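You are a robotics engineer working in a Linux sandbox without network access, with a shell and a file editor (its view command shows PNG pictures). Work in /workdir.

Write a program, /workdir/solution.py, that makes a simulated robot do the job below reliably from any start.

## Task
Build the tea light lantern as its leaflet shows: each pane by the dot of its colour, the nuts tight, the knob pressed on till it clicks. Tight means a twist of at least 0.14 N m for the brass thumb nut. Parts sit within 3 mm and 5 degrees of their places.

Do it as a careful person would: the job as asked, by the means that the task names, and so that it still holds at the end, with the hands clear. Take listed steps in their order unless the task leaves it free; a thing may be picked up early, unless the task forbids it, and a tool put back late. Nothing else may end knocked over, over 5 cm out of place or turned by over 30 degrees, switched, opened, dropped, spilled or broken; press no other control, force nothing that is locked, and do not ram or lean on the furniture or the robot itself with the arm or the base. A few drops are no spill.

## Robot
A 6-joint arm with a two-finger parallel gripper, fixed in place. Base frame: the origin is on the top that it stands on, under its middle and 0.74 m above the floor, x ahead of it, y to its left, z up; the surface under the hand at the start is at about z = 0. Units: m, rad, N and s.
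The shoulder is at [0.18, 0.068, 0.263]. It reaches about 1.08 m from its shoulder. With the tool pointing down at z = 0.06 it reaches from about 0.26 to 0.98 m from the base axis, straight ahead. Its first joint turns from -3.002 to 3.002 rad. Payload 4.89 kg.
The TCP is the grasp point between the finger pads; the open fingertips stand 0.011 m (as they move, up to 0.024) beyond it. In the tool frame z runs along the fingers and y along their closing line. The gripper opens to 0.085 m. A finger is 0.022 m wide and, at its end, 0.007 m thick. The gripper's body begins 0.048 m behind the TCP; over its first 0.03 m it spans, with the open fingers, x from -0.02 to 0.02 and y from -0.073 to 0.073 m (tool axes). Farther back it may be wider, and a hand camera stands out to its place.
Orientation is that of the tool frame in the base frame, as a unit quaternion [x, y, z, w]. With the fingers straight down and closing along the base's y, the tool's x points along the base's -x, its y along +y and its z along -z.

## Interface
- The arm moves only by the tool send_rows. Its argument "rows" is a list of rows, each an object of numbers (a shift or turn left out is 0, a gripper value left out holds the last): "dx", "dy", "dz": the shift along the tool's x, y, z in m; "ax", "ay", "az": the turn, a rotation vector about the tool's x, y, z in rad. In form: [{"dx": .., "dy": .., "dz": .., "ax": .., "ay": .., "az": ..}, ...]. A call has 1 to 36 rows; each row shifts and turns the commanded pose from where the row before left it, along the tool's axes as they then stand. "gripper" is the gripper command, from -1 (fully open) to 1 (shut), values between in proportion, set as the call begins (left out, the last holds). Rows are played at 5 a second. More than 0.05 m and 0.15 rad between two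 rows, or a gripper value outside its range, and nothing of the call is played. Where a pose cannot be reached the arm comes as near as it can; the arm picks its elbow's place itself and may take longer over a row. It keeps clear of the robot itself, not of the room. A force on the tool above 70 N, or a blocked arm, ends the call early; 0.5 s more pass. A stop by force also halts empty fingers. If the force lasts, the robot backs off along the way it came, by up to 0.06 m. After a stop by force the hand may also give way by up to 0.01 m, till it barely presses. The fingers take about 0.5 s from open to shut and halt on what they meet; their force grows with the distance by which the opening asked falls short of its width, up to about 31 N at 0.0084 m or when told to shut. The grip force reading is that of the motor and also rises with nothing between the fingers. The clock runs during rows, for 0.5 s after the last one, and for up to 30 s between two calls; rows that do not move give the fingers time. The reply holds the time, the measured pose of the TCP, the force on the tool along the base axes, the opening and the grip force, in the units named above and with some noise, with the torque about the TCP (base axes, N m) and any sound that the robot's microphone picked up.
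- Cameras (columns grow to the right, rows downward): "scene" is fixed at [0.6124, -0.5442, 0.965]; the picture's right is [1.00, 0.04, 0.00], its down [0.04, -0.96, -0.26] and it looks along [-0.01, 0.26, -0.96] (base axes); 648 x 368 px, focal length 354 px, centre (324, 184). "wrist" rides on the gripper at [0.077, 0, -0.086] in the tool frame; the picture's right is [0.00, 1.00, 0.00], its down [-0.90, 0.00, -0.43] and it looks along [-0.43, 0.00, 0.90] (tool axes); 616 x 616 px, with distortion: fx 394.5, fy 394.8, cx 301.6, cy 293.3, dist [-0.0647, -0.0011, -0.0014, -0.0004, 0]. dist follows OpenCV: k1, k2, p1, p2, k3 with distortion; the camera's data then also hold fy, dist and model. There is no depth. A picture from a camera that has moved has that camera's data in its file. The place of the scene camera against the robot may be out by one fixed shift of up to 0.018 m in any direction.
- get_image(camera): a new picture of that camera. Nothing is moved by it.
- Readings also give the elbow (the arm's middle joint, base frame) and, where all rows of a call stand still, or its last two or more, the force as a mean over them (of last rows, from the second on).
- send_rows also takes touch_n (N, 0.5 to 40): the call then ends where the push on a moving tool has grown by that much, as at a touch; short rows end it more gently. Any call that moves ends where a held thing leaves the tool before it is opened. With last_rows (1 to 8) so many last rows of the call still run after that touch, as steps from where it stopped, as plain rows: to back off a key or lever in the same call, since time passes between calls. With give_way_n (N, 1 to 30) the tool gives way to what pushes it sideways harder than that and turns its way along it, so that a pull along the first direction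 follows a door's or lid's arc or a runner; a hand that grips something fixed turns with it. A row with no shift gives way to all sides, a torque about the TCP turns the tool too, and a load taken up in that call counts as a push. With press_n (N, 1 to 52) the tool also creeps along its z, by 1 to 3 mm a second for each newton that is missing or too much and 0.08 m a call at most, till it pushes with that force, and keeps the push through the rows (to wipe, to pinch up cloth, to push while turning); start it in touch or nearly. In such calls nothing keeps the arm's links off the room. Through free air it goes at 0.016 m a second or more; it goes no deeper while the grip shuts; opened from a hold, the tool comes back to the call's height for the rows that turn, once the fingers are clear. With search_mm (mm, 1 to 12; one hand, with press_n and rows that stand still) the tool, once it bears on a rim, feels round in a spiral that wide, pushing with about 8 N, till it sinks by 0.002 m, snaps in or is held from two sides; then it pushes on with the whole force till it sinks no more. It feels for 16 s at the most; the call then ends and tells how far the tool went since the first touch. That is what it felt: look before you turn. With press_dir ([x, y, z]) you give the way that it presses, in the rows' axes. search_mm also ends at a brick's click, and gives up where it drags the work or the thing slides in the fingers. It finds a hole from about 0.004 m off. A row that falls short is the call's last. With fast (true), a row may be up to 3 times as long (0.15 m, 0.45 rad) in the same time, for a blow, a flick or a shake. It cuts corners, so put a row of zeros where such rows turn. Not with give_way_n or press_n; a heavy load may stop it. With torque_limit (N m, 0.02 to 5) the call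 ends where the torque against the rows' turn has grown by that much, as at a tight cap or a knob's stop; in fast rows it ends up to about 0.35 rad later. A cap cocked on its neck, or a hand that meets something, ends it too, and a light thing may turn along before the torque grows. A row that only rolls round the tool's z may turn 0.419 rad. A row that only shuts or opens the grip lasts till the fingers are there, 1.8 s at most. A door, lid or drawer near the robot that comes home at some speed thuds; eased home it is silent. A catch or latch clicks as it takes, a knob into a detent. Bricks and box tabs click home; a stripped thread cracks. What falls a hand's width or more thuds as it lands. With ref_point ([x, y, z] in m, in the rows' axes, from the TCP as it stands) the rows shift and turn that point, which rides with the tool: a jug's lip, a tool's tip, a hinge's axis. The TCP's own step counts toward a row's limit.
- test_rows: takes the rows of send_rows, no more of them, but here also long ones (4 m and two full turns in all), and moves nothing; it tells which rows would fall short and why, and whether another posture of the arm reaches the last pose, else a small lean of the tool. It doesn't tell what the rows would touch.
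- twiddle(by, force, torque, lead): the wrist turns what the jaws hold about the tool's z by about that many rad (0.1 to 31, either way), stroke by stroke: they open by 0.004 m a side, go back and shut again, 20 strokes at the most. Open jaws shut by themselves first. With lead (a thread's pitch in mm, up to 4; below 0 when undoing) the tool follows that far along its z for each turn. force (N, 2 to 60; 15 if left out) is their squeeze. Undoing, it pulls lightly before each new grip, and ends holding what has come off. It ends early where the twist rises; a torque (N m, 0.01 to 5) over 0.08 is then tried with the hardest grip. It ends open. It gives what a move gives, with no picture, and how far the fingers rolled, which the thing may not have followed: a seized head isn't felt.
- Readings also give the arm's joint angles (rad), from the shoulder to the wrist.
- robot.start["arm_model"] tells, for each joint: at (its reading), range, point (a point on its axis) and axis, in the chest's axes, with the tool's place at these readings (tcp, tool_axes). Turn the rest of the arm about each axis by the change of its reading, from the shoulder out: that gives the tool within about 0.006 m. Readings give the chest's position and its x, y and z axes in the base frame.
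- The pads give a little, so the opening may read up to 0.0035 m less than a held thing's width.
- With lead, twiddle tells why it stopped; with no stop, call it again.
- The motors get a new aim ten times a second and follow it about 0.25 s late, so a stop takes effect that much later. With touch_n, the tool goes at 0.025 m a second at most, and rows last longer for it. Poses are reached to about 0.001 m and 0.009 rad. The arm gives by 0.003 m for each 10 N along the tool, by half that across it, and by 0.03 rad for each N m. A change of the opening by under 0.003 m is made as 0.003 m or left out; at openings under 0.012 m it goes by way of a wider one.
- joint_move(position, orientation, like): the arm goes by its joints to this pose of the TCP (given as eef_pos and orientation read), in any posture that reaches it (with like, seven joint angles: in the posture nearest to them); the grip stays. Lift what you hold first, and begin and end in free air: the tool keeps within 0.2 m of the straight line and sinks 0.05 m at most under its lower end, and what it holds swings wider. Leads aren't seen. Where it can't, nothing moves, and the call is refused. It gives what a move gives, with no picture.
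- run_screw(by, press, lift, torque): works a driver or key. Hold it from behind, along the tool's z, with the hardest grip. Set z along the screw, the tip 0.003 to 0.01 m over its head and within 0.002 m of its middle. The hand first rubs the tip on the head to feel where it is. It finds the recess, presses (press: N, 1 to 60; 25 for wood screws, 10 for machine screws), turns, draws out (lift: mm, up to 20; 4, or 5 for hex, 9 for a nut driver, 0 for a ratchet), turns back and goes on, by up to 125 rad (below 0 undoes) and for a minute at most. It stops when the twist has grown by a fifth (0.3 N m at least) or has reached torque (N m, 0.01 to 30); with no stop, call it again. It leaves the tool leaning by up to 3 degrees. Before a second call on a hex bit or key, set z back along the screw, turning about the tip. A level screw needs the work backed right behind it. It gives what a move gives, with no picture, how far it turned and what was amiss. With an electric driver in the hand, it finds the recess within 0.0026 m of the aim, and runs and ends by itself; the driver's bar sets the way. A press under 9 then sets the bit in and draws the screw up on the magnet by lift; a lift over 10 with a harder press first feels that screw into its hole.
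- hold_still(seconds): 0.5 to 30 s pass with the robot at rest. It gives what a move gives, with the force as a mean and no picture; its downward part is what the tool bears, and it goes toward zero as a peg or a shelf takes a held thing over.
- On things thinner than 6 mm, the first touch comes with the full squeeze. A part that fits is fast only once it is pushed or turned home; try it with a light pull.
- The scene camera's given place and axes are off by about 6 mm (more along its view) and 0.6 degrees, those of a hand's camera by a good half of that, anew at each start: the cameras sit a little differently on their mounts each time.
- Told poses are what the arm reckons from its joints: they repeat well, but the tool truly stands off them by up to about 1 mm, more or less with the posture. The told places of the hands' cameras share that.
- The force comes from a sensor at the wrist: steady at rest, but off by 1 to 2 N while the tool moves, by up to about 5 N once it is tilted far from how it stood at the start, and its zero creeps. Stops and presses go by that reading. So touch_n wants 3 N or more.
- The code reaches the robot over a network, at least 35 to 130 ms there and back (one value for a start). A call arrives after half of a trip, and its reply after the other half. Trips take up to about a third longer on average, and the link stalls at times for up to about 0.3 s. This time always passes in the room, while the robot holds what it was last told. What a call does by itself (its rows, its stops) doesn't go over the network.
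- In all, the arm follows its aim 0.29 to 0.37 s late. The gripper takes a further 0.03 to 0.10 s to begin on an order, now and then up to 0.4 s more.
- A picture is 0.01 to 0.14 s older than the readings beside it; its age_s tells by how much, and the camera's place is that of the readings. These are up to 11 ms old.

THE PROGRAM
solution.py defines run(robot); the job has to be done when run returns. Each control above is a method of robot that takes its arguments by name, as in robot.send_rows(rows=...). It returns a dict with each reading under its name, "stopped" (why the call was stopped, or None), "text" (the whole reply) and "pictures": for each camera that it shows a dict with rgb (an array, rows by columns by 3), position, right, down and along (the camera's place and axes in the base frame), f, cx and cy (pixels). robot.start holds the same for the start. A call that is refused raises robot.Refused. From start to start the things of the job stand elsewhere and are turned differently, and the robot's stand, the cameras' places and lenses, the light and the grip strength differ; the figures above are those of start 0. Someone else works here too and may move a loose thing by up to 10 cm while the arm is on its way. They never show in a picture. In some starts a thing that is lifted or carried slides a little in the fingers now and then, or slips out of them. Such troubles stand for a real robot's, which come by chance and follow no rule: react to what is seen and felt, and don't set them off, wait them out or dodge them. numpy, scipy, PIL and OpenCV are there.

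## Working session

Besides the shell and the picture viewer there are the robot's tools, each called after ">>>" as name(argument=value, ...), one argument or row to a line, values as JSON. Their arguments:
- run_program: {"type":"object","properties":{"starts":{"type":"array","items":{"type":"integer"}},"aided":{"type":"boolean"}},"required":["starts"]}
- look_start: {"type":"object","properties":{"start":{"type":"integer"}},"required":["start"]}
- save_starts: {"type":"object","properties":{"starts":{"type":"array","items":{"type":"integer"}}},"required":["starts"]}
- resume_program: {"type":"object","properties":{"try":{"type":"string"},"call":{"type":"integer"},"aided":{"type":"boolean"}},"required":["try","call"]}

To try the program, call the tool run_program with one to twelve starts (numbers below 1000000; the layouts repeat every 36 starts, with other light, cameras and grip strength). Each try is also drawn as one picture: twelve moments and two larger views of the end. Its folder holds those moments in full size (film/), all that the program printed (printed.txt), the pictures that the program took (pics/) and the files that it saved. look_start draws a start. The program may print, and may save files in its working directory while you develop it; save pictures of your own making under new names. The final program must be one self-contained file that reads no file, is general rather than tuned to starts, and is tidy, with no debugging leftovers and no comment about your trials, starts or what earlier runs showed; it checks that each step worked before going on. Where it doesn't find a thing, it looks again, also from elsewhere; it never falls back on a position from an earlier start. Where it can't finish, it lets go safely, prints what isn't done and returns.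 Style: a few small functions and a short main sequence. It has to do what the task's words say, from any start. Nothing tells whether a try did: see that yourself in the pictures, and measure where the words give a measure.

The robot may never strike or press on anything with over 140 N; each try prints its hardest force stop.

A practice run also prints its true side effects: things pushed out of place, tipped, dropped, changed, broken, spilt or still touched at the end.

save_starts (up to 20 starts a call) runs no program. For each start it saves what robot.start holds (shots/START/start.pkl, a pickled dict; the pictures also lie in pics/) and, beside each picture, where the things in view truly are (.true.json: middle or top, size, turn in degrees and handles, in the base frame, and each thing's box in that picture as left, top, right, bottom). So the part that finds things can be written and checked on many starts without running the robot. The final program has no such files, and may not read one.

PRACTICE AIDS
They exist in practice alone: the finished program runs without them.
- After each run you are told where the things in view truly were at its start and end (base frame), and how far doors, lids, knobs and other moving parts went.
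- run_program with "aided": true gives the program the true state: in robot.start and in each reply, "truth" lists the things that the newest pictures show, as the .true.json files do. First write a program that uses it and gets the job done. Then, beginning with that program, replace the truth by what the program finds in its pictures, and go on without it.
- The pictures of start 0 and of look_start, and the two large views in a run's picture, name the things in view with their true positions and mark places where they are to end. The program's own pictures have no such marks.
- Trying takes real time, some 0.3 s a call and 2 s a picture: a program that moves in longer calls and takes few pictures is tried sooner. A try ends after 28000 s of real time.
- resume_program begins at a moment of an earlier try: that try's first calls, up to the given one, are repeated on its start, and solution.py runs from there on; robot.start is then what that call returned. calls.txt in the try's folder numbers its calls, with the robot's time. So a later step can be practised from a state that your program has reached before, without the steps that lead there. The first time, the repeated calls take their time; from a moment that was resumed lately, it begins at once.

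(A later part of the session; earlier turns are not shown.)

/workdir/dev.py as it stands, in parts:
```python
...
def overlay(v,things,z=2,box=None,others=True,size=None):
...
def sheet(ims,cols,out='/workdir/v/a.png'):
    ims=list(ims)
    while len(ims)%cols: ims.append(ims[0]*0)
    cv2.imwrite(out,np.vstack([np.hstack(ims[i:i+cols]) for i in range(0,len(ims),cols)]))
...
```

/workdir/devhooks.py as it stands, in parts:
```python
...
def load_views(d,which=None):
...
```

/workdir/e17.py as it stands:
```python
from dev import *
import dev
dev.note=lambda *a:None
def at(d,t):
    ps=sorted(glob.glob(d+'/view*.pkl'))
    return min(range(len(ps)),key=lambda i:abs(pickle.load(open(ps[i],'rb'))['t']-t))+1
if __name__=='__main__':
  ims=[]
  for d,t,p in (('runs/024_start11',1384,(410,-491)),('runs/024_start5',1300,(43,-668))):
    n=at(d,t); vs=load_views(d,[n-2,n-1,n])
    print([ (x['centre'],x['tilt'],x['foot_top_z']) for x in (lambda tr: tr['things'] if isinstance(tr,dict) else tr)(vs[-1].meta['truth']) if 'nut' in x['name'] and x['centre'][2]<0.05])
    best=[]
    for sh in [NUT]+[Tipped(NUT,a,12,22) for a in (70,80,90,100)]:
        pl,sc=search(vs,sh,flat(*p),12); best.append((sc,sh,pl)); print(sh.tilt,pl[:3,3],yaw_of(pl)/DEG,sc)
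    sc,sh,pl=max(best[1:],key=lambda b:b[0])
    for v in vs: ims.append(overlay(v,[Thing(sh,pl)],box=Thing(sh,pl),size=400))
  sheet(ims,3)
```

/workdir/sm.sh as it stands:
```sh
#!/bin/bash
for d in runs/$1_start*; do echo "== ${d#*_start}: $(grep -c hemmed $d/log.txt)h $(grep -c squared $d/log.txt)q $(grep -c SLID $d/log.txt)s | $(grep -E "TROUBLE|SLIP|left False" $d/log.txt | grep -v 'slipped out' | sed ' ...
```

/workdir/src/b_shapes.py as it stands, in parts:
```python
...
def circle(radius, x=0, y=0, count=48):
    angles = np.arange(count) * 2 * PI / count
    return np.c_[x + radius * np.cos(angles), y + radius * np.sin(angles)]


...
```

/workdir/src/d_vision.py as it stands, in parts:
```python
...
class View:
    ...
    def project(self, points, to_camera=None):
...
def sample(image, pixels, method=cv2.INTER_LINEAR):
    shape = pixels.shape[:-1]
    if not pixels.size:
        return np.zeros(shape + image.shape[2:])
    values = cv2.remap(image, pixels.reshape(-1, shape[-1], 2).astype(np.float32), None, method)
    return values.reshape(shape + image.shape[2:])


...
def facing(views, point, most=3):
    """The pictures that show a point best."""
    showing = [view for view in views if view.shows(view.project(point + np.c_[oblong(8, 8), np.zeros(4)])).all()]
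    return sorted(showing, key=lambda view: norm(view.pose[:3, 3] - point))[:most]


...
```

>>> run_program(
  starts=[1,6,10,12,16,21],
  aided=true,
)

```text
start 1: the program ran to its end; ended at 603 s after 444 calls; force stops 0; side effects: none; picture: runs/028_start1/film.png
truly, at the start (base frame, m): slate lantern base middle [0.569, -0.275, 0.056], turned -55.0 degrees; cork coaster middle [0.238, -0.187, 0.007], turned 45.0 degrees; tea light holder middle [0.294, -0.315, 0.007], turned 22.0 degrees; white tea light middle [0.516, -0.092, 0.014], turned -118.0 degrees; grooved post middle [0.445, -0.332, 0.039], turned -134.0 degrees; grooved post middle [0.409, -0.292, 0.039], turned -50.0 degrees; grooved post middle [0.542, -0.038, 0.039], turned 110.0 degrees; grooved post middle [0.381, -0.006, 0.039], turned -142.0 degrees; red pane middle [0.78, -0.441, 0.042], turned -47.0 degrees; yellow pane middle [0.719, -0.497, 0.042], turned -47.0 degrees; green pane middle [0.81, -0.414, 0.042], turned -47.0 degrees; blue pane middle [0.748, -0.47, 0.042], turned -47.0 degrees; top frame middle [0.488, 0.067, 0.017], turned -39.0 degrees; copper vent cowl middle [0.64, -0.123, 0.025], turned 43.0 degrees; brass thumb nut middle [0.561, -0.473, 0.009], turned 170.0 degrees; brass thumb nut middle [0.655, -0.376, 0.009], turned -43.0 degrees
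truly, at the end (base frame, m): slate lantern base middle [0.569, -0.276, 0.056], turned -55.0 degrees; cork coaster middle [0.569, -0.275, 0.023], turned 65.0 degrees; tea light holder middle [0.569, -0.275, 0.032], turned 43.0 degrees; white tea light middle [0.568, -0.274, 0.042], turned -75.0 degrees; grooved post middle [0.581, -0.208, 0.056], turned 35.0 degrees; grooved post middle [0.502, -0.264, 0.056], turned 125.0 degrees; grooved post middle [0.539, 0.008, 0.025], turned 141.0 degrees; grooved post middle [0.558, -0.343, 0.056], turned -145.0 degrees; red pane middle [0.78, -0.441, 0.042], turned -47.0 degrees; yellow pane middle [0.719, -0.497, 0.042], turned -47.0 degrees; green pane middle [0.81, -0.414, 0.042], turned -47.0 degrees; blue pane middle [0.748, -0.47, 0.042], turned -47.0 degrees; top frame middle [0.488, 0.067, 0.017], turned -39.0 degrees; copper vent cowl middle [0.64, -0.123, 0.025], turned 43.0 degrees; brass thumb nut middle [0.561, -0.473, 0.009], turned 170.0 degrees; brass thumb nut middle [0.489, -0.457, 0.009], turned -41.0 degrees
Not done: the post has gone from its place, so the lantern has only 6 of its parts.

start 6: the program crashed; ended at 1119 s after 810 calls; force stops 0; side effects: none; picture: runs/028_start6/film.png
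truly, at the start (base frame, m): slate lantern base middle [0.619, -0.477, 0.056], turned 37.0 degrees; cork coaster middle [0.393, -0.232, 0.007], turned -33.0 degrees; tea light holder middle [0.448, -0.321, 0.007], turned -179.0 degrees; white tea light middle [0.776, -0.251, 0.014], turned -51.0 degrees; grooved post middle [0.494, -0.278, 0.039], turned 7.0 degrees; grooved post middle [0.732, -0.165, 0.039], turned -153.0 degrees; grooved post middle [0.518, -0.403, 0.039], turned -170.0 degrees; red pane middle [0.892, -0.586, 0.042], turned -49.0 degrees; yellow pane middle [0.829, -0.641, 0.042], turned -49.0 degrees; green pane middle [0.922, -0.56, 0.042], turned -49.0 degrees; blue pane middle [0.859, -0.615, 0.042], turned -49.0 degrees; top frame middle [0.588, -0.168, 0.017], turned -49.0 degrees; copper vent cowl middle [0.714, -0.331, 0.025], turned -9.0 degrees; brass thumb nut middle [0.773, -0.537, 0.009], turned 70.0 degrees; brass thumb nut middle [0.744, -0.442, 0.009], turned -84.0 degrees; brass thumb nut middle [0.82, -0.289, 0.009], turned -175.0 degrees
truly, at the end (base frame, m): slate lantern base middle [0.619, -0.477, 0.056], turned 37.0 degrees; cork coaster middle [0.62, -0.477, 0.023], turned -40.0 degrees; tea light holder middle [0.62, -0.477, 0.032], turned -127.0 degrees; white tea light middle [0.62, -0.476, 0.042], turned -46.0 degrees; grooved post middle [0.629, -0.41, 0.056], turned 38.0 degrees; grooved post middle [0.553, -0.468, 0.056], turned 127.0 degrees; grooved post middle [0.687, -0.485, 0.056], turned -53.0 degrees; grooved post middle [0.61, -0.544, 0.056], turned -143.0 degrees; red pane middle [0.649, -0.514, 0.057], turned 37.0 degrees; yellow pane middle [0.658, -0.448, 0.057], turned 127.0 degrees; green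 pane middle [0.591, -0.438, 0.057], turned -142.0 degrees; blue pane middle [0.372, -0.362, 0.002], turned -36.0 degrees; top frame middle [0.588, -0.168, 0.017], turned -49.0 degrees; copper vent cowl middle [0.714, -0.331, 0.025], turned -9.0 degrees; brass thumb nut middle [0.773, -0.537, 0.009], turned 70.0 degrees; brass thumb nut middle [0.475, -0.593, 0.009], turned -45.0 degrees
dev stop: no blue pane was found

start 10: the program crashed; ended at 896 s after 780 calls; force stops 0; side effects: none; picture: runs/028_start10/film.png
truly, at the start (base frame, m): slate lantern base middle [0.486, -0.198, 0.056], turned 152.0 degrees; cork coaster middle [0.358, -0.04, 0.007], turned 96.0 degrees; tea light holder middle [0.305, -0.19, 0.007], turned 126.0 degrees; white tea light middle [0.64, -0.081, 0.014], turned 110.0 degrees; grooved post middle [0.717, -0.09, 0.039], turned 11.0 degrees; grooved post middle [0.33, -0.113, 0.039], turned 107.0 degrees; grooved post middle [0.658, -0.214, 0.039], turned -140.0 degrees; grooved post middle [0.444, -0.028, 0.039], turned -137.0 degrees; red pane middle [0.797, -0.383, 0.042], turned -46.0 degrees; yellow pane middle [0.737, -0.441, 0.042], turned -46.0 degrees; green pane middle [0.826, -0.355, 0.042], turned -46.0 degrees; blue pane middle [0.766, -0.413, 0.042], turned -46.0 degrees; top frame middle [0.502, 0.043, 0.017], turned -43.0 degrees; copper vent cowl middle [0.788, -0.212, 0.025], turned -51.0 degrees; brass thumb nut middle [0.632, -0.469, 0.009], turned -158.0 degrees; brass thumb nut middle [0.698, -0.298, 0.009], turned -168.0 degrees
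truly, at the end (base frame, m): slate lantern base middle [0.486, -0.198, 0.056], turned 152.0 degrees; cork coaster middle [0.485, -0.198, 0.023], turned 52.0 degrees; tea light holder middle [0.485, -0.198, 0.032], turned 158.0 degrees; white tea light middle [0.484, -0.198, 0.042], turned 97.0 degrees; grooved post middle [0.421, -0.218, 0.056], turned 151.0 degrees; grooved post middle [0.551, -0.179, 0.056], turned -31.0 degrees; grooved post middle [0.467, -0.133, 0.056], turned 62.0 degrees; grooved post middle [0.505, -0.263, 0.056], turned -120.0 degrees; red pane middle [0.51, -0.157, 0.057], turned 152.0 degrees; yellow pane middle [0.444, -0.176, 0.057], turned 61.0 degrees; green pane middle [0.463, -0.241, 0.057], turned 152.0 degrees; blue pane middle [0.339, -0.385, 0.002], turned -129.0 degrees; top frame middle [0.502, 0.043, 0.017], turned -43.0 degrees; copper vent cowl middle [0.788, -0.212, 0.025], turned -51.0 degrees; brass thumb nut middle [0.632, -0.469, 0.009], turned -158.0 degrees; brass thumb nut middle [0.698, -0.298, 0.009], turned -168.0 degrees
dev stop: no blue pane was found

start 12: the program crashed; ended at 1342 s after 951 calls; force stops 0; side effects: none; picture: runs/028_start12/film.png
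truly, at the start (base frame, m): slate lantern base middle [0.665, -0.235, 0.056], turned -49.0 degrees; cork coaster middle [0.254, -0.197, 0.007], turned 95.0 degrees; tea light holder middle [0.76, -0.136, 0.007], turned 135.0 degrees; white tea light middle [0.682, -0.083, 0.014], turned -129.0 degrees; grooved post middle [0.559, -0.14, 0.039], turned 95.0 degrees; grooved post middle [0.571, -0.419, 0.039], turned 88.0 degrees; grooved post middle [0.37, -0.208, 0.039], turned -37.0 degrees; grooved post middle [0.389, -0.133, 0.039], turned -159.0 degrees; red pane middle [0.845, -0.412, 0.042], turned -44.0 degrees; yellow pane middle [0.787, -0.473, 0.042], turned -44.0 degrees; green pane middle [0.872, -0.383, 0.042], turned -44.0 degrees; blue pane middle [0.814, -0.444, 0.042], turned -44.0 degrees; top frame middle [0.515, -0.019, 0.017], turned -55.0 degrees; copper vent cowl middle [0.501, -0.315, 0.025], turned -53.0 degrees; brass thumb nut middle [0.579, -0.508, 0.009], turned -137.0 degrees; brass thumb nut middle [0.69, -0.424, 0.009], turned 7.0 degrees
truly, at the end (base frame, m): slate lantern base middle [0.665, -0.235, 0.056], turned -49.0 degrees; cork coaster middle [0.665, -0.234, 0.023], turned 118.0 degrees; tea light holder middle [0.664, -0.234, 0.032], turned -140.0 degrees; white tea light middle [0.664, -0.233, 0.042], turned 159.0 degrees; grooved post middle [0.67, -0.166, 0.056], turned 42.0 degrees; grooved post middle [0.597, -0.23, 0.056], turned 130.0 degrees; grooved post middle [0.66, -0.302, 0.056], turned -137.0 degrees; grooved post middle [0.733, -0.239, 0.056], turned -49.0 degrees; red pane middle [0.629, -0.266, 0.057], turned -49.0 degrees; yellow pane middle [0.696, -0.271, 0.057], turned -139.0 degrees; green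 pane middle [0.701, -0.202, 0.057], turned 131.0 degrees; blue pane middle [0.366, -0.148, 0.002], turned 59.0 degrees; top frame middle [0.515, -0.019, 0.017], turned -55.0 degrees; copper vent cowl middle [0.521, -0.32, 0.025], turned -44.0 degrees; brass thumb nut middle [0.579, -0.508, 0.009], turned -137.0 degrees; brass thumb nut middle [0.69, -0.424, 0.009], turned 7.0 degrees
dev stop: no blue pane was found

start 16: the program crashed; ended at 1005 s after 714 calls; force stops 0; side effects: none; picture: runs/028_start16/film.png
truly, at the start (base frame, m): slate lantern base middle [0.635, -0.329, 0.056], turned -47.0 degrees; cork coaster middle [0.478, -0.386, 0.007], turned 42.0 degrees; tea light holder middle [0.566, -0.527, 0.007], turned 7.0 degrees; white tea light middle [0.668, -0.149, 0.014], turned 36.0 degrees; grooved post middle [0.489, -0.231, 0.039], turned 49.0 degrees; grooved post middle [0.37, -0.284, 0.039], turned 157.0 degrees; grooved post middle [0.543, -0.235, 0.039], turned 140.0 degrees; grooved post middle [0.457, -0.164, 0.039], turned 110.0 degrees; red pane middle [0.862, -0.501, 0.042], turned -45.0 degrees; yellow pane middle [0.803, -0.56, 0.042], turned -45.0 degrees; green pane middle [0.891, -0.473, 0.042], turned -45.0 degrees; blue pane middle [0.831, -0.532, 0.042], turned -45.0 degrees; top frame middle [0.571, -0.04, 0.017], turned -22.0 degrees; copper vent cowl middle [0.753, -0.257, 0.025], turned -57.0 degrees; brass thumb nut middle [0.665, -0.464, 0.009], turned 50.0 degrees; brass thumb nut middle [0.774, -0.456, 0.009], turned 125.0 degrees
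truly, at the end (base frame, m): slate lantern base middle [0.635, -0.329, 0.056], turned -46.0 degrees; cork coaster middle [0.635, -0.329, 0.023], turned 58.0 degrees; tea light holder middle [0.635, -0.329, 0.032], turned 21.0 degrees; white tea light middle [0.634, -0.329, 0.042], turned -62.0 degrees; grooved post middle [0.567, -0.328, 0.056], turned 134.0 degrees; grooved post middle [0.703, -0.331, 0.056], turned -46.0 degrees; grooved post middle [0.636, -0.261, 0.056], turned 44.0 degrees; grooved post middle [0.634, -0.397, 0.056], turned -137.0 degrees; red pane middle [0.599, -0.362, 0.057], turned -46.0 degrees; yellow pane middle [0.669, -0.363, 0.057], turned 44.0 degrees; green pane middle [0.669, -0.295, 0.057], turned -46.0 degrees; blue pane middle [0.341, -0.312, 0.002], turned -47.0 degrees; top frame middle [0.571, -0.04, 0.017], turned -22.0 degrees; copper vent cowl middle [0.753, -0.257, 0.025], turned -57.0 degrees; brass thumb nut middle [0.499, -0.492, 0.009], turned 5.0 degrees; brass thumb nut middle [0.774, -0.456, 0.009], turned 125.0 degrees
dev stop: no blue pane was found

start 21: the program crashed; ended at 1183 s after 848 calls; force stops 0; side effects: none; picture: runs/028_start21/film.png
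truly, at the start (base frame, m): slate lantern base middle [0.589, -0.195, 0.056], turned 51.0 degrees; tea light holder middle [0.371, -0.059, 0.007], turned 149.0 degrees; white tea light middle [0.58, -0.03, 0.014], turned -35.0 degrees; grooved post middle [0.393, -0.295, 0.039], turned -52.0 degrees; grooved post middle [0.473, -0.302, 0.039], turned 56.0 degrees; grooved post middle [0.448, -0.045, 0.039], turned -60.0 degrees; grooved post middle [0.405, 0.099, 0.039], turned -41.0 degrees; red pane middle [0.849, -0.336, 0.042], turned -35.0 degrees; yellow pane middle [0.801, -0.404, 0.042], turned -35.0 degrees; green pane middle [0.872, -0.303, 0.042], turned -35.0 degrees; blue pane middle [0.824, -0.371, 0.042], turned -35.0 degrees; top frame middle [0.508, 0.051, 0.017], turned -45.0 degrees; copper vent cowl middle [0.668, -0.072, 0.025], turned -57.0 degrees; brass thumb nut middle [0.672, -0.393, 0.009], turned -37.0 degrees; brass thumb nut middle [0.584, -0.356, 0.009], turned 23.0 degrees; brass thumb nut middle [0.726, -0.319, 0.009], turned 92.0 degrees
truly, at the end (base frame, m): slate lantern base middle [0.589, -0.195, 0.056], turned 50.0 degrees; cork coaster middle [0.59, -0.195, 0.023], turned 53.0 degrees; tea light holder middle [0.59, -0.196, 0.032], turned 140.0 degrees; white tea light middle [0.59, -0.197, 0.042], turned -8.0 degrees; grooved post middle [0.522, -0.202, 0.056], turned 140.0 degrees; grooved post middle [0.583, -0.128, 0.056], turned 53.0 degrees; grooved post middle [0.596, -0.263, 0.056], turned -129.0 degrees; grooved post middle [0.657, -0.188, 0.056], turned -39.0 degrees; red pane middle [0.626, -0.226, 0.057], turned 51.0 degrees; yellow pane middle [0.62, -0.158, 0.057], turned -40.0 degrees; green pane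 middle [0.552, -0.165, 0.057], turned 50.0 degrees; blue pane middle [0.559, -0.232, 0.057], turned -40.0 degrees; top frame middle [0.356, -0.261, 0.005], turned -37.0 degrees; copper vent cowl middle [0.668, -0.072, 0.025], turned -57.0 degrees; brass thumb nut middle [0.672, -0.393, 0.009], turned -37.0 degrees; brass thumb nut middle [0.584, -0.356, 0.009], turned 23.0 degrees
dev stop: no frame was found
```

```bash
cd /workdir && ./sm.sh 028 14; grep -h "closed 38" runs/028*/log.txt | tr '\n' ';'; echo; grep -h -E "straddle|closed 84" runs/028*/log.txt | cut -c5-60 | paste - - - | head -30; grep -A30 "SLIP post" runs/028_start1/log.txt | cut -c1-220; tail -12 runs/028_start21/log.txt | cut -c1-200
```

```text
== 1: 1h 0q 1s |  172 TROUBLE DROPPED tea light; 287 SLIP post at [-4.89 -25.6 139.8]; 403 post has gone; 445 post has gone; 479 post has gone; 511 post has gone; 552 post has gone; 567 post has gone; 601 post has gone;
== 10: 0h 0q 0s |  140 TROUBLE DROPPED tea light; 407 TROUBLE DROPPED red pane; 518 TROUBLE DROPPED yellow pane; 637 TROUBLE DROPPED green pane; 707 lantern had been moved; 805 TROUBLE DROPPED blue pane; 896 TROUBLE no blue pane was found;
== 12: 1h 0q 0s |  99 coaster has gone; 219 TROUBLE DROPPED tea light; 464 TROUBLE DROPPED red pane; 501 red pane has gone; 587 SLIP red pane at [-0.69 -1.35 23.7]; 668 red pane has gone; 856 red pane would not go into its place; 958 TROUBLE DROPPED yellow pane;1049 lantern had been moved;1152 TROUBLE DROPPED green pane;1266 TROUBLE DROPPED blue pane;1342 TROUBLE no blue pane was found;
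== 16: 2h 0q 4s |  216 TROUBLE DROPPED tea light; 493 TROUBLE DROPPED red pane; 586 left False [-2.35 -0.52 0.00]; 616 TROUBLE DROPPED yellow pane; 778 TROUBLE DROPPED green pane; 940 TROUBLE DROPPED blue pane;1005 TROUBLE no blue pane was found;
== 21: 1h 1q 2s |  221 TROUBLE DROPPED tea light; 496 TROUBLE DROPPED red pane; 613 TROUBLE DROPPED yellow pane; 779 TROUBLE DROPPED green pane; 830 fingers met something beside the green pane; 942 SLIP blue pane at [-56.8 -0.23 138.5];1018 blue pane would not go into its place;1093 TROUBLE DROPPED frame;1182 TROUBLE no frame was found;
== 6: 1h 4q 0s |  188 TROUBLE DROPPED tea light; 224 tea light has gone; 593 TROUBLE DROPPED red pane; 735 TROUBLE DROPPED yellow pane; 874 TROUBLE DROPPED green pane;1053 TROUBLE DROPPED blue pane;1118 TROUBLE no blue pane was found;
 166   closed 38 34.00 37.60 11.90; 206   closed 38 34.00 37.60 11.90; 133   closed 38 34.00 37.60 13.70; 174   closed 38 34.00 37.30 14.00; 212   closed 38 34.00 37.10 9.90; 255   closed 38 34.00 37.40 12.50; 208   closed 38 34.00 37.10 8.20; 253   closed 38 34.00 37.40 10.70; 214   closed 38 34.00 37.50 9.70; 258   closed 38 34.00 37.30 9.30; 181   closed 38 34.00 37.50 11.70; 281   closed 38 34.00 37.50 11.70;
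   straddle -0.78 (1.60 -0.10 -1.60)	   straddled True [-0.47 -2.91 -0.37] (1.50 -0.10 -2.00)	   closed 84 74.00 84.40 32.90
   straddle -0.58 (1.40 -0.50 -1.60)	   straddled True [-0.10 -4.08 -0.42] (2.20 -0.50 -2.00)	   closed 84 74.00 84.40 33.70
   straddle -0.98 (1.30 -0.40 -1.30)	   straddled True [-0.22 -3.38 -1.31] (1.80 -0.30 -1.90)	   closed 84 74.00 84.40 34.30
   straddle -0.28 (1.30 -0.40 -0.80)	   straddled True [-1.06 -3.77 -0.80] (2.00 -0.30 -1.70)	   closed 84 74.00 84.40 33.60
   straddle 0.04 (0.80 0.50 1.00)	   straddled True [0.01 -2.24 -0.31] (0.20 0.10 0.90)	   closed 84 74.00 74.50 1.40
   straddle -1.06 (0.90 0.90 1.70)	   straddled True [-0.34 -4.01 -1.16] (0.50 0.30 0.80)	   closed 84 74.00 85.10 41.10
   straddle -0.48 (-1.50 1.10 1.80)	   straddled True [0.78 -3.95 -0.15] (-1.20 0.80 1.00)	   closed 84 74.00 84.30 39.80
   straddle -0.56 (-1.10 0.80 0.40)	   straddled True [0.03 -4.07 -1.19] (-1.00 1.00 -0.50)	   closed 84 74.00 84.30 38.40
   straddle -0.88 (-0.30 1.60 2.10)	   straddled True [0.20 -3.27 -0.75] (-0.20 0.80 1.70)	   closed 84 74.00 84.30 38.50
   straddle -0.38 (-1.30 1.30 1.40)	   straddled True [-0.20 -5.10 -0.06] (-0.80 1.70 1.00)	   closed 84 74.00 84.00 36.80
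   straddle -1.58 (0.00 -2.70 0.40)	   straddled True [-0.08 -3.10 -1.37] (0.10 -2.60 -0.50)	   closed 84 74.00 84.20 26.30
   straddle -2.01 (-0.20 -1.90 0.70)	   straddled True [0.36 -3.77 -2.01] (0.10 -1.90 -0.80)	   closed 84 74.00 84.20 27.30
   straddle -1.61 (-0.70 -0.50 1.40)	   straddled True [0.53 -4.44 -1.19] (-0.50 -0.40 0.00)	   closed 84 74.00 84.20 25.30
   straddle -1.51 (-0.30 1.30 0.20)	   straddled True [-0.32 -3.98 -1.27] (-0.70 1.60 -1.10)	   closed 84 74.00 84.20 25.90
   straddle -1.98 (-0.90 -1.30 1.10)	   straddled True [-0.37 -3.39 -2.89] (-0.50 -0.30 0.20)	   closed 84 74.00 84.20 26.90
   straddle -1.18 (1.00 1.70 -0.30)	   straddled True [-0.25 -3.65 -1.90] (1.60 0.70 -0.60)	   closed 84 74.00 84.50 23.40
   straddle -0.91 (2.60 1.20 1.90)	   straddled True [-0.35 -3.93 -1.33] (1.70 0.60 0.90)	   closed 84 74.00 84.50 23.30
   straddle -0.78 (1.60 -0.90 2.70)	   straddled True [-0.66 -3.96 -0.04] (0.90 -0.60 1.30)	   closed 84 74.00 84.50 22.60
   straddle 2.09 (0.70 -1.20 2.70)	   straddled True [0.07 -3.06 1.67] (0.90 -0.70 1.00)	   straddle -0.58 (1.60 1.30 0.70)
   straddled True [-0.49 -3.95 -0.31] (1.90 0.80 0.30)	   closed 84 74.00 84.50 22.50	   straddle -0.68 (-0.90 0.00 2.00)
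   straddled True [-1.05 -3.69 -0.33] (-0.90 -0.40 0.90)	   closed 84 74.00 84.50 23.80	   straddle -0.68 (-1.80 0.60 2.00)
   straddled True [0.15 -4.28 -0.11] (-0.40 0.20 0.40)	   closed 84 74.00 84.50 23.20	   straddle -0.81 (-0.20 -1.00 1.60)
   straddled True [-0.11 -4.04 -0.38] (-0.20 -0.30 1.00)	   closed 84 74.00 84.50 23.00	   straddle -0.58 (0.30 0.10 2.30)
   straddled True [0.15 -3.25 -0.48] (-0.30 0.20 1.50)	   closed 84 74.00 84.50 22.80	
 287 SLIP post at [-4.89 -25.6 139.8] 15.00 15.10 0.00
 287 TROUBLE the post slipped out of the fingers
 287 topped in row 4: the held thing left the tool; the commanded pose is now the measured one
 296   see frame [0.11 -0.33 0.00] [0.00 0.00 0.06] 0.62 0.71
 296   see cowl [-0.06 -0.35 0.00] [0.00 0.00 0.00] 0.60 0.92
 296 candidates post t90 [541.  10.   0.] 0.56; post t0 [ 580. -207.   20.] 0.48; post t90 [537.  10.  20.] 0.45; post t0 [ 411. -287.    0.] 0.44; post t0 [ 417. -269.   20.] 0.39; post t90 [ 711. -234.   20.] 0.31;
 310 candidates post t90 [544.  14.   0.] 0.48; post t90 [540.   9.   6.] 0.37; post t90 [537.   5.  12.] 0.36; post t90 [540.   5.  20.] 0.33;
 310 accept post 90 [543.9 14.2 0.00] 127.84 0.48
 310 grasp post 0 [409.6 -292.6 74.0] posture [-1.00 -0.12 472.1] lean 0.00 way 3 opening 38 hold x 0.00
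 318   see post [-0.24 0.02 0.00] [0.00 0.00 -0.11] 0.65 0.93
 328   see post [-0.20 -0.22 0.00] [0.00 0.00 -0.25] 0.60 0.92
 329   closed 20 15.00 19.90 19.30
 329   hold moved [-0.61 0.46 0.00] [0.15 0.00 0.23] 0.50
 331   seat [-48.0 48.0 17.0] 90.00
 337     v59 truth-est (tool axes) [-0.70 0.51 -0.07] tilt 0
 337   hold [-0.06 -0.00 -0.01] [0.00 -0.06 0.06] 0.91 gap 19.90
 337   lantern [-0.27 -0.35 0.00] 0.09 0.65
 340     v60 truth-est (tool axes) [-0.35 0.31 -0.34] tilt 0
 340   hold [-0.04 0.00 -0.01] [-0.01 -0.04 0.08] 0.92 gap 19.90
 340   lantern [-0.02 0.33 0.00] -0.04 0.65
 341   miss [-0.56 0.56 1.19] 0
 343   lower 108 True foot [-48.1 47.6 108.0] [0.10 0.50 -0.20]
 349   lower 23.00 True foot [-47.9 47.9 22.7] [-0.30 0.40 0.30]
 352     stop [502.6 -263.6 91.1] gap 19.90 stopped in row 11: the force on the tool changed by as much as was asked; the commanded pose now lies on the r 
 352   lower 11.00 False foot [-47.7 48.1 15.8] [-0.40 0.60 0.90]
 355   left True [0.55 -0.38 0.00] 0.58 True
 355 CHECKPOINT 5 real 293.18 cpu 33.16 MB 266
 355 grasp post 0 [381.5 -6.06 74.0] posture [-0.45 0.45 612.5] lean 0.00 way 3 opening 38 hold x 0.00
 362   see post [0.28 -0.33 0.00] [0.00 0.00 -0.87] 0.63 0.99
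 370   see post [0.11 -0.29 0.00] [0.00 0.00 -0.08] 0.56 1.00
 371   closed 20 15.00 19.90 19.10
1084   see frame [0.48 0.69 0.00] [0.00 0.00 -0.17] 0.45 0.60
1086   closed 30 25.00 30.00 17.60
1086   hold moved [0.11 -0.47 -0.13] [0.00 -0.16 -0.13] 0.34
1093 TROUBLE DROPPED frame
1103 candidates frame t0 [ 356. -261.    0.] 0.73; frame t0 [ 353. -260.   12.] 0.50; frame t0 [ 356. -262.   20.] 0.45;
1116 candidates frame t0 [ 357. -257.   20.] 0.26;
1124   see frame [-0.20 4.09 0.00] [0.00 0.00 -0.11] 0.19 0.06
1137 candidates frame t0 [ 356. -261.    0.] 0.73; frame t0 [ 353. -262.   12.] 0.49; frame t0 [ 355. -259.   20.] 0.43;
1151 candidates frame t0 [ 355. -266.   20.] 0.29;
1166 candidates frame t0 [ 355. -261.    0.] 0.74; frame t0 [ 352. -262.   12.] 0.51; frame t0 [ 350. -262.   20.] 0.45;
1182 candidates frame t0 [ 356. -261.    0.] 0.72; frame t0 [ 359. -257.   12.] 0.56; frame t0 [ 360. -257.   20.] 0.52;
1182 TROUBLE no frame was found
```

```bash
cd /workdir && cat > e20.py <<'E'
from e17 import *
def tr(v):
    t=v.meta['truth']; return t['things'] if isinstance(t,dict) else t
def lastviews(d,point,n=1,back=14):
    N=len(glob.glob(d+'/view*.pkl')); vs=load_views(d,range(N-back,N+1)); return facing(vs,np.array(point,float),n)
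def hsl(v,pts):
    t=np.median(sample(v.tones,v.project(pts)),0); return np.round([np.degrees(np.arctan2(t[2],t[1])),np.hypot(t[1],t[2]),t[0]],2)
if __name__=='__main__':
  ims=[]
  for k,p in ((6,(372,-362,2)),(10,(339,-385,2)),(12,(366,-148,2)),(16,(341,-312,2)),(21,(356,-261,5)),(1,(539,8,25))):
    vs=lastviews(f'runs/028_start{k}',p,3)
    print(k,[hsl(v,np.array(p)+np.c_[circle(20 if k!=21 else 45),np.zeros(48)]) for v in vs])
    ims.append(overlay(vs[0],[],size=450))
  sheet(ims,3)
E
python e20.py
```

```text
6 [array([-128.62,    0.98,   -0.52], dtype=float32), array([-128.56,    0.98,   -0.65], dtype=float32), array([-128.63,    0.97,   -0.58], dtype=float32)]
10 [array([-128.08,    0.94,   -0.51], dtype=float32), array([-128.37,    0.97,   -0.48], dtype=float32), array([-125.51,    0.84,   -0.4 ], dtype=float32)]
12 [array([-128.57,    0.97,   -0.58], dtype=float32), array([-128.24,    0.96,   -0.46], dtype=float32), array([-122.8 ,    0.72,   -0.41], dtype=float32)]
16 [array([-128.8 ,    0.98,   -0.57], dtype=float32), array([-127.25,    0.94,   -0.4 ], dtype=float32), array([-129.31,    0.98,   -0.57], dtype=float32)]
21 [array([ 6.83,  0.19, -0.49], dtype=float32), array([-21.68,   0.17,  -0.4 ], dtype=float32), array([-2.42,  0.19, -0.48], dtype=float32)]
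1 [array([-70.54,   0.05,  -1.16], dtype=float32), array([-71.3 ,   0.04,  -0.78], dtype=float32), array([-54.62,   0.03,  -0.82], dtype=float32)]
```

View /workdir/v/a.png

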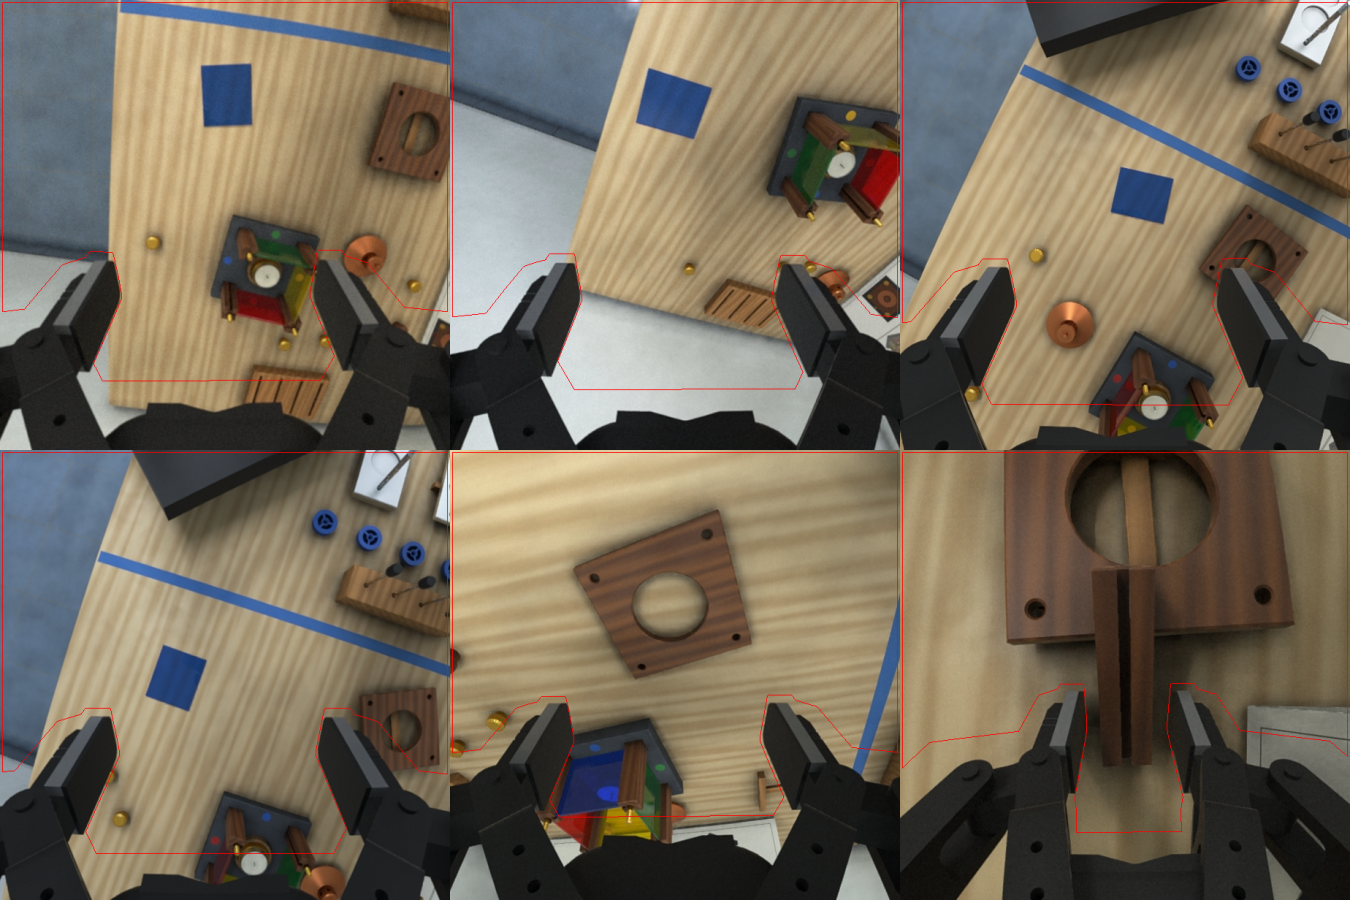

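```bash
cd /workdir && awk '$1>=545 && $1<=590' runs/028_start16/log.txt | cut -c1-130; echo; awk '$1>=478 && $1<=700' runs/028_start12/log.txt | grep -v candid | cut -c1-130; echo;  awk '$1>=700 && $1<=857' runs/028_start12/log.txt | grep -v -E "candid|stop|miss" | cut -c1-110 | head -40
```

```text
 545   straddled True [-0.08 -3.10 -1.37] (0.10 -2.60 -0.50)
 546   closed 84 74.00 84.20 26.30
 546   hold moved [25.0 -1.78 25.8] [1.00 90.0 -1.00] 0.63
 548   seat [-48.0 0.00 64.5] -0.00
 552     v79 truth-est (tool axes) [0.17 0.40 0.59] tilt 1
 552   hold [-0.54 0.05 1.77] [-0.13 -2.35 -0.04] 0.82 gap 84.20
 552   SLID
 552   lantern [0.03 -0.23 0.00] 0.23 0.43
 556     v80 truth-est (tool axes) [-0.72 -0.56 -0.35] tilt 3
 556   hold [0.09 0.08 -0.12] [-0.18 0.17 -0.02] 0.86 gap 84.20
 556   lantern [-0.54 -0.31 0.00] -0.09 0.55
 560   miss [0.31 0.17 1.18] 2
 562     stop [589.9 -370.7 158.5] gap 84.20 stopped in row 8: the force on the tool changed by as much as was asked; the commande
 562   lower 91 False foot [-48.3 -0.19 95.2] [-0.60 2.00 -0.80]
 566   miss [-0.35 0.51 0.09] 3
 569   lower 91 True foot [-47.9 0.99 90.6] [-0.20 2.00 -0.90]
 571   lower 70.50 True foot [-47.5 0.56 71.0] [-0.40 2.40 -1.20]
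 574   lower 58.50 True foot [-47.7 0.34 59.0] [-0.80 1.40 -0.10]
 582     stop [598.5 -363.0 162.5] gap 0.00 None 
 584     stop [599.8 -362.2 150.9] gap 0.00 None 
 584   top 35.33
 585     stop [600.4 -360.8 155.9] gap 0.00 None 
 586   left False [-2.35 -0.52 0.00] 0.68 True
 586 CHECKPOINT 8 real 552.76 cpu 39.13 MB 267
 586 grasp yellow pane 0 [795.8 -554.7 70.7] posture [-0.81 0.02 27.5] lean 7.77 way 3 opening 21 hold x 1.68

 489 accept red pane 90 [422.3 -342.1 20.0] 155.18 0.43
 489 grasp red pane 90 [431.7 -346.5 37.3] posture [-1.28 -0.69 547.4] lean 42.00 way 3 opening 85 hold x 19.31
 501   see red pane [-4.03 -2.91 0.00] [0.00 0.00 -0.29] 0.27 0.73
 501 TROUBLE the red pane has gone from its place
 509   see cowl [0.52 0.55 0.00] [0.00 0.00 0.00] 0.67 0.97
 551 accept red pane 90 [419.9 -337.4 0.00] 153.87 0.42
 551 grasp red pane 90 [397.8 -326.5 17.1] posture [-1.31 2.40 573.6] lean 36.00 way 3 opening 85 hold x 9.88
 570   see red pane [-0.28 -0.50 0.00] [0.00 0.00 -2.98] 0.40 1.00
 580     stop [397.0 -328.5 19.2] gap 85.10 stopped in row 10: the force on the tool changed by as much as was asked; the commande
 580   straddle 0.04 (0.80 0.50 1.00)
 584   straddled True [0.01 -2.24 -0.31] (0.20 0.10 0.90)
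 585   closed 84 74.00 74.50 1.40
 585   hold moved [34.5 -5.77 23.8] [-3.11 90.0 3.11] 0.07
 587 SLIP red pane at [-0.69 -1.35 23.7] 74.00 73.80 0.10
 587 TROUBLE the red pane slipped out of the fingers
 587 0.0002, -0.0001, 0.263] | chest axes: [[1.0, 0.0, 0.0], [0.0, 1.0, 0.0], [0.0, 0.0, 1.0]]
 597   see cowl [7.77 -2.43 0.00] [0.00 0.00 0.00] 0.38 0.97
 615 accept red pane 90 [433.2 -342.1 12.0] 166.76 0.49
 661 grasp red pane 90 [443.4 -344.5 29.3] posture [-1.30 -0.93 530.5] lean 42.00 way 3 opening 85 hold x 19.31
 668   see red pane [-6.27 1.51 0.00] [0.00 0.00 -0.68] 0.28 0.75
 668 TROUBLE the red pane has gone from its place
 677   see cowl [4.81 0.70 0.00] [0.00 0.00 0.00] 0.69 1.00
 696 accept red pane 90 [431.3 -339.6 0.00] 162.78 0.44

 735 grasp red pane 90 [407.7 -332.3 17.1] posture [-1.32 2.22 557.4] lean 36.00 way 3 opening 85 hold x 9.88
 743   see red pane [0.04 0.68 0.00] [0.00 0.00 3.38] 0.42 1.00
 755   straddle -1.06 (0.90 0.90 1.70)
 759   straddled True [-0.34 -4.01 -1.16] (0.50 0.30 0.80)
 760   closed 84 74.00 85.10 41.10
 760   hold moved [33.0 0.50 22.2] [2.30 90.0 -2.30] 0.46
 762   seat [-48.0 0.00 64.5] -0.00
 770     v123 truth-est (tool axes) [6.94 -1.86 -6.85] tilt 163
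 770   hold [-0.07 -0.10 0.13] [0.10 -0.18 -0.17] 0.85 gap 85.10
 770   lantern [-0.21 0.63 0.00] 0.56 0.36
 774     v124 truth-est (tool axes) [7.78 -1.70 -6.53] tilt 164
 774   hold [0.06 -0.06 -0.14] [0.04 0.11 -0.04] 0.82 gap 85.10
 774   lantern [0.20 0.25 0.00] -0.34 0.38
 779   lower 91 True foot [-47.8 0.21 91.4] [0.00 1.10 1.90]
 780   lower 70.50 False foot [-47.8 -0.17 89.8] [0.20 0.70 2.40]
 782   lower 58.50 False foot [-48.0 -0.25 89.7] [0.20 0.80 2.60]
 786   lower 91 True foot [-47.5 2.17 90.8] [0.10 0.30 1.50]
 787   lower 70.50 False foot [-47.6 2.00 90.5] [0.40 0.70 1.90]
 789   lower 58.50 False foot [-48.1 1.68 89.8] [0.30 1.20 2.60]
 794   lower 91 True foot [-47.8 -0.27 90.3] [0.50 1.30 1.30]
 795   lower 70.50 False foot [-48.2 -0.38 90.0] [0.60 0.80 2.90]
 796   lower 58.50 False foot [-48.2 -0.39 89.8] [0.10 1.60 2.90]
 798     v125 truth-est (tool axes) [6.87 -2.48 -6.98] tilt 164
 798   hold [-0.12 -0.16 0.54] [0.21 -1.12 -0.23] 0.76 gap 85.10
 798   lantern [-0.18 -0.50 0.00] -0.39 0.37
 802   lower 91 False foot [-46.5 -0.81 95.2] [0.40 1.50 2.10]
 808   lower 91 True foot [-48.6 0.67 91.1] [0.70 1.00 1.60]
 809   lower 70.50 False foot [-48.5 -0.13 90.1] [0.30 1.10 2.30]
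 811   lower 58.50 False foot [-48.5 -0.00 89.6] [0.70 0.70 2.00]
 815   lower 91 False foot [-46.0 0.37 95.8] [0.30 1.00 1.70]
 816     v126 truth-est (tool axes) [7.37 -2.30 -7.20] tilt 164
 816   hold [-0.01 -0.13 0.01] [0.09 -0.01 -0.14] 0.80 gap 85.10
 816   lantern [0.11 0.16 0.00] -0.05 0.41
 819   lower 91 False foot [-46.5 1.41 95.5] [0.70 0.90 2.60]
 826   lower 91 True foot [-48.0 1.61 91.0] [0.50 0.50 1.80]
 827   lower 70.50 False foot [-48.3 1.17 89.9] [0.00 0.70 3.30]
 829   lower 58.50 False foot [-48.8 1.16 89.8] [0.20 0.70 3.10]
 834   lower 91 True foot [-49.2 1.90 91.1] [0.70 1.20 1.60]
 835   lower 70.50 False foot [-49.1 1.49 90.6] [0.80 1.30 2.20]
 837   lower 58.50 False foot [-49.0 1.35 89.6] [0.30 1.70 2.60]
```

```bash
cd /workdir && awk '$1>=925 && $1<=1020' runs/028_start21/log.txt | grep -v -E "stop|miss" | cut -c1-130 | head -32; echo; grep -h -B3 "lantern had" runs/028*/log.txt | cut -c1-120; grep -h -A6 "seat .* 64.5\]" runs/028*/log.txt | grep lantern | cut -c8-60 | tr '\n' ';'; cat shows.py
```

```text
 928   see blue pane [1.11 4.11 0.47] [4.10 -0.16 0.45] 0.66 0.91
 938   closed 3 0.00 2.70 20.40
 938   hold moved [0.00 0.34 0.00] [-0.12 0.00 -0.39] 0.45
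 942 SLIP blue pane at [-56.8 -0.23 138.5] 0.00 0.00 19.40
 942 TROUBLE the blue pane slipped out of the fingers
 942 topped in row 5: the held thing left the tool; the commanded pose is now the measured one
 950   see nut [1.08 0.26 0.00] [0.00 0.00 0.00] 0.60 1.00
 950   see nut [1.26 0.21 0.00] [0.00 0.00 0.00] 0.61 1.00
 950 candidates blue pane t0 [ 823. -370.   20.] 0.68; blue pane t0 [ 828. -370.    6.] 0.59; blue pane t0 [ 836. -369.   -0.] 0.5
 964 candidates blue pane t0 [ 826. -370.   12.] 0.47; blue pane t0 [ 825. -371.   20.] 0.44; blue pane t90 [ 818. -363.   20.] 0.
 964 accept blue pane 0 [825.5 -370.2 12.0] 146.95 0.47
 964 grasp blue pane 0 [826.0 -369.5 77.0] posture [-0.60 -0.03 69.6] lean 0.81 way 3 opening 21 hold x 0.00
 974   see blue pane [1.40 4.13 -0.22] [3.68 -0.18 -4.27] 0.45 0.96
 984   closed 3 0.00 3.20 20.70
 984   hold moved [0.00 -0.01 -0.00] [0.14 0.00 -0.35] 0.50
 986   seat [-48.0 0.00 20.5] 90.00
 989     v127 truth-est (tool axes) [-7.07 -0.39 -1.37] tilt 11
 989   lantern [-0.14 0.25 0.00] 0.08 0.52
 995     v128 truth-est (tool axes) [-6.40 -0.15 -2.12] tilt 11
 995   lantern [0.01 -0.13 0.00] 0.02 0.55
1000   lower 91 False foot [-48.6 -1.07 103.4] [0.60 0.90 0.80]
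1005   lower 91 False foot [-49.5 0.99 101.2] [0.80 1.10 1.50]
1008   lower 91 False foot [-47.4 -0.12 101.7] [0.00 0.70 0.50]
1009     v129 truth-est (tool axes) [-6.86 -0.13 -1.94] tilt 13
1009   lantern [0.06 -0.20 0.00] -0.01 0.56
1013   lower 91 False foot [-47.6 1.82 101.4] [0.40 0.60 1.00]
1017   lower 91 False foot [-48.0 -0.99 101.9] [0.00 0.80 1.40]
1018 TROUBLE the blue pane would not go into its place
1018 touch down blue pane 0 [403.8 -220.3 0.00] lean 0.03

 707     v102 truth-est (tool axes) [0.25 0.73 0.48] tilt 138
 707 base [1033.1 66.4] 0.15
 707 base [486.9 -198.7] 0.55
 707 TROUBLE the lantern had been moved
--
1047     v148 truth-est (tool axes) [0.34 0.21 -0.18] tilt 126
1049     v149 truth-est (tool axes) [0.48 0.37 0.16] tilt 126
1049 base [663.4 -234.9] 0.58
1049 TROUBLE the lantern had been moved
lantern [0.60 0.57 0.00] 0.01 0.45;lantern [0.31 -0.06 0.00] 0.05 0.49;lantern [-1.08 -0.63 0.00] -0.56 0.35;lantern [0.64 0.05 0.00] 0.61 0.37;lantern [0.53 0.41 0.00] -0.14 0.31;lantern [-0.71 2.35 0.00] 1.90 0.20;lantern [-0.08 0.09 0.00] -0.32 0.35;lantern [-0.27 0.22 0.00] -0.24 0.29;lantern [-0.21 0.63 0.00] 0.56 0.36;lantern [0.20 0.25 0.00] -0.34 0.38;lantern [-0.28 0.14 0.00] 0.20 0.43;lantern [-0.62 -0.20 0.00] 0.07 0.48;lantern [0.57 -0.84 0.00] 0.71 0.10;lantern [3.46 -0.73 0.00] -0.41 0.37;lantern [-0.03 0.15 0.00] -0.27 0.37;lantern [-1.69 2.06 0.00] 0.28 0.37;lantern [0.03 -0.27 0.00] -0.16 0.33;lantern [0.03 -0.23 0.00] 0.23 0.43;lantern [0.11 0.50 0.00] 0.10 0.28;lantern [0.63 -0.29 0.00] -0.45 0.34;lantern [-0.87 0.43 0.00] -0.13 0.38;lantern [0.92 -0.77 0.00] -0.55 0.40;lantern [-0.04 -0.08 0.00] 0.05 0.34;lantern [-0.80 1.56 0.00] 0.04 0.34;lantern [-0.41 -0.66 0.00] 0.40 0.30;lantern [0.60 -1.24 0.00] -0.07 0.37;lantern [0.66 0.37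 0.00] -0.54 0.38;lantern [-0.09 0.21 0.00] -0.11 0.34;lantern [-1.40 0.09 0.00] 0.33 0.38;lantern [-0.49 -0.40 0.00] 0.51 0.29;lantern [1.50 -0.73 0.00] -0.04 0.36;lantern [-0.85 0.07 0.00] -1.03 0.47;import sys,glob,cv2,numpy as np
d=sys.argv[1]; fs=sorted(glob.glob(d+'/show*.jpg'))
if len(sys.argv)>2: fs=eval('fs[%s]'%sys.argv[2])
ims=[cv2.imread(f) for f in fs]; cols=min(len(ims),int(sys.argv[3]) if len(sys.argv)>3 else 6)
while len(ims)%cols: ims.append(ims[0]*0)
cv2.imwrite('/workdir/v/a.png',np.vstack([np.hstack(ims[i:i+cols]) for i in range(0,len(ims),cols)]))
```

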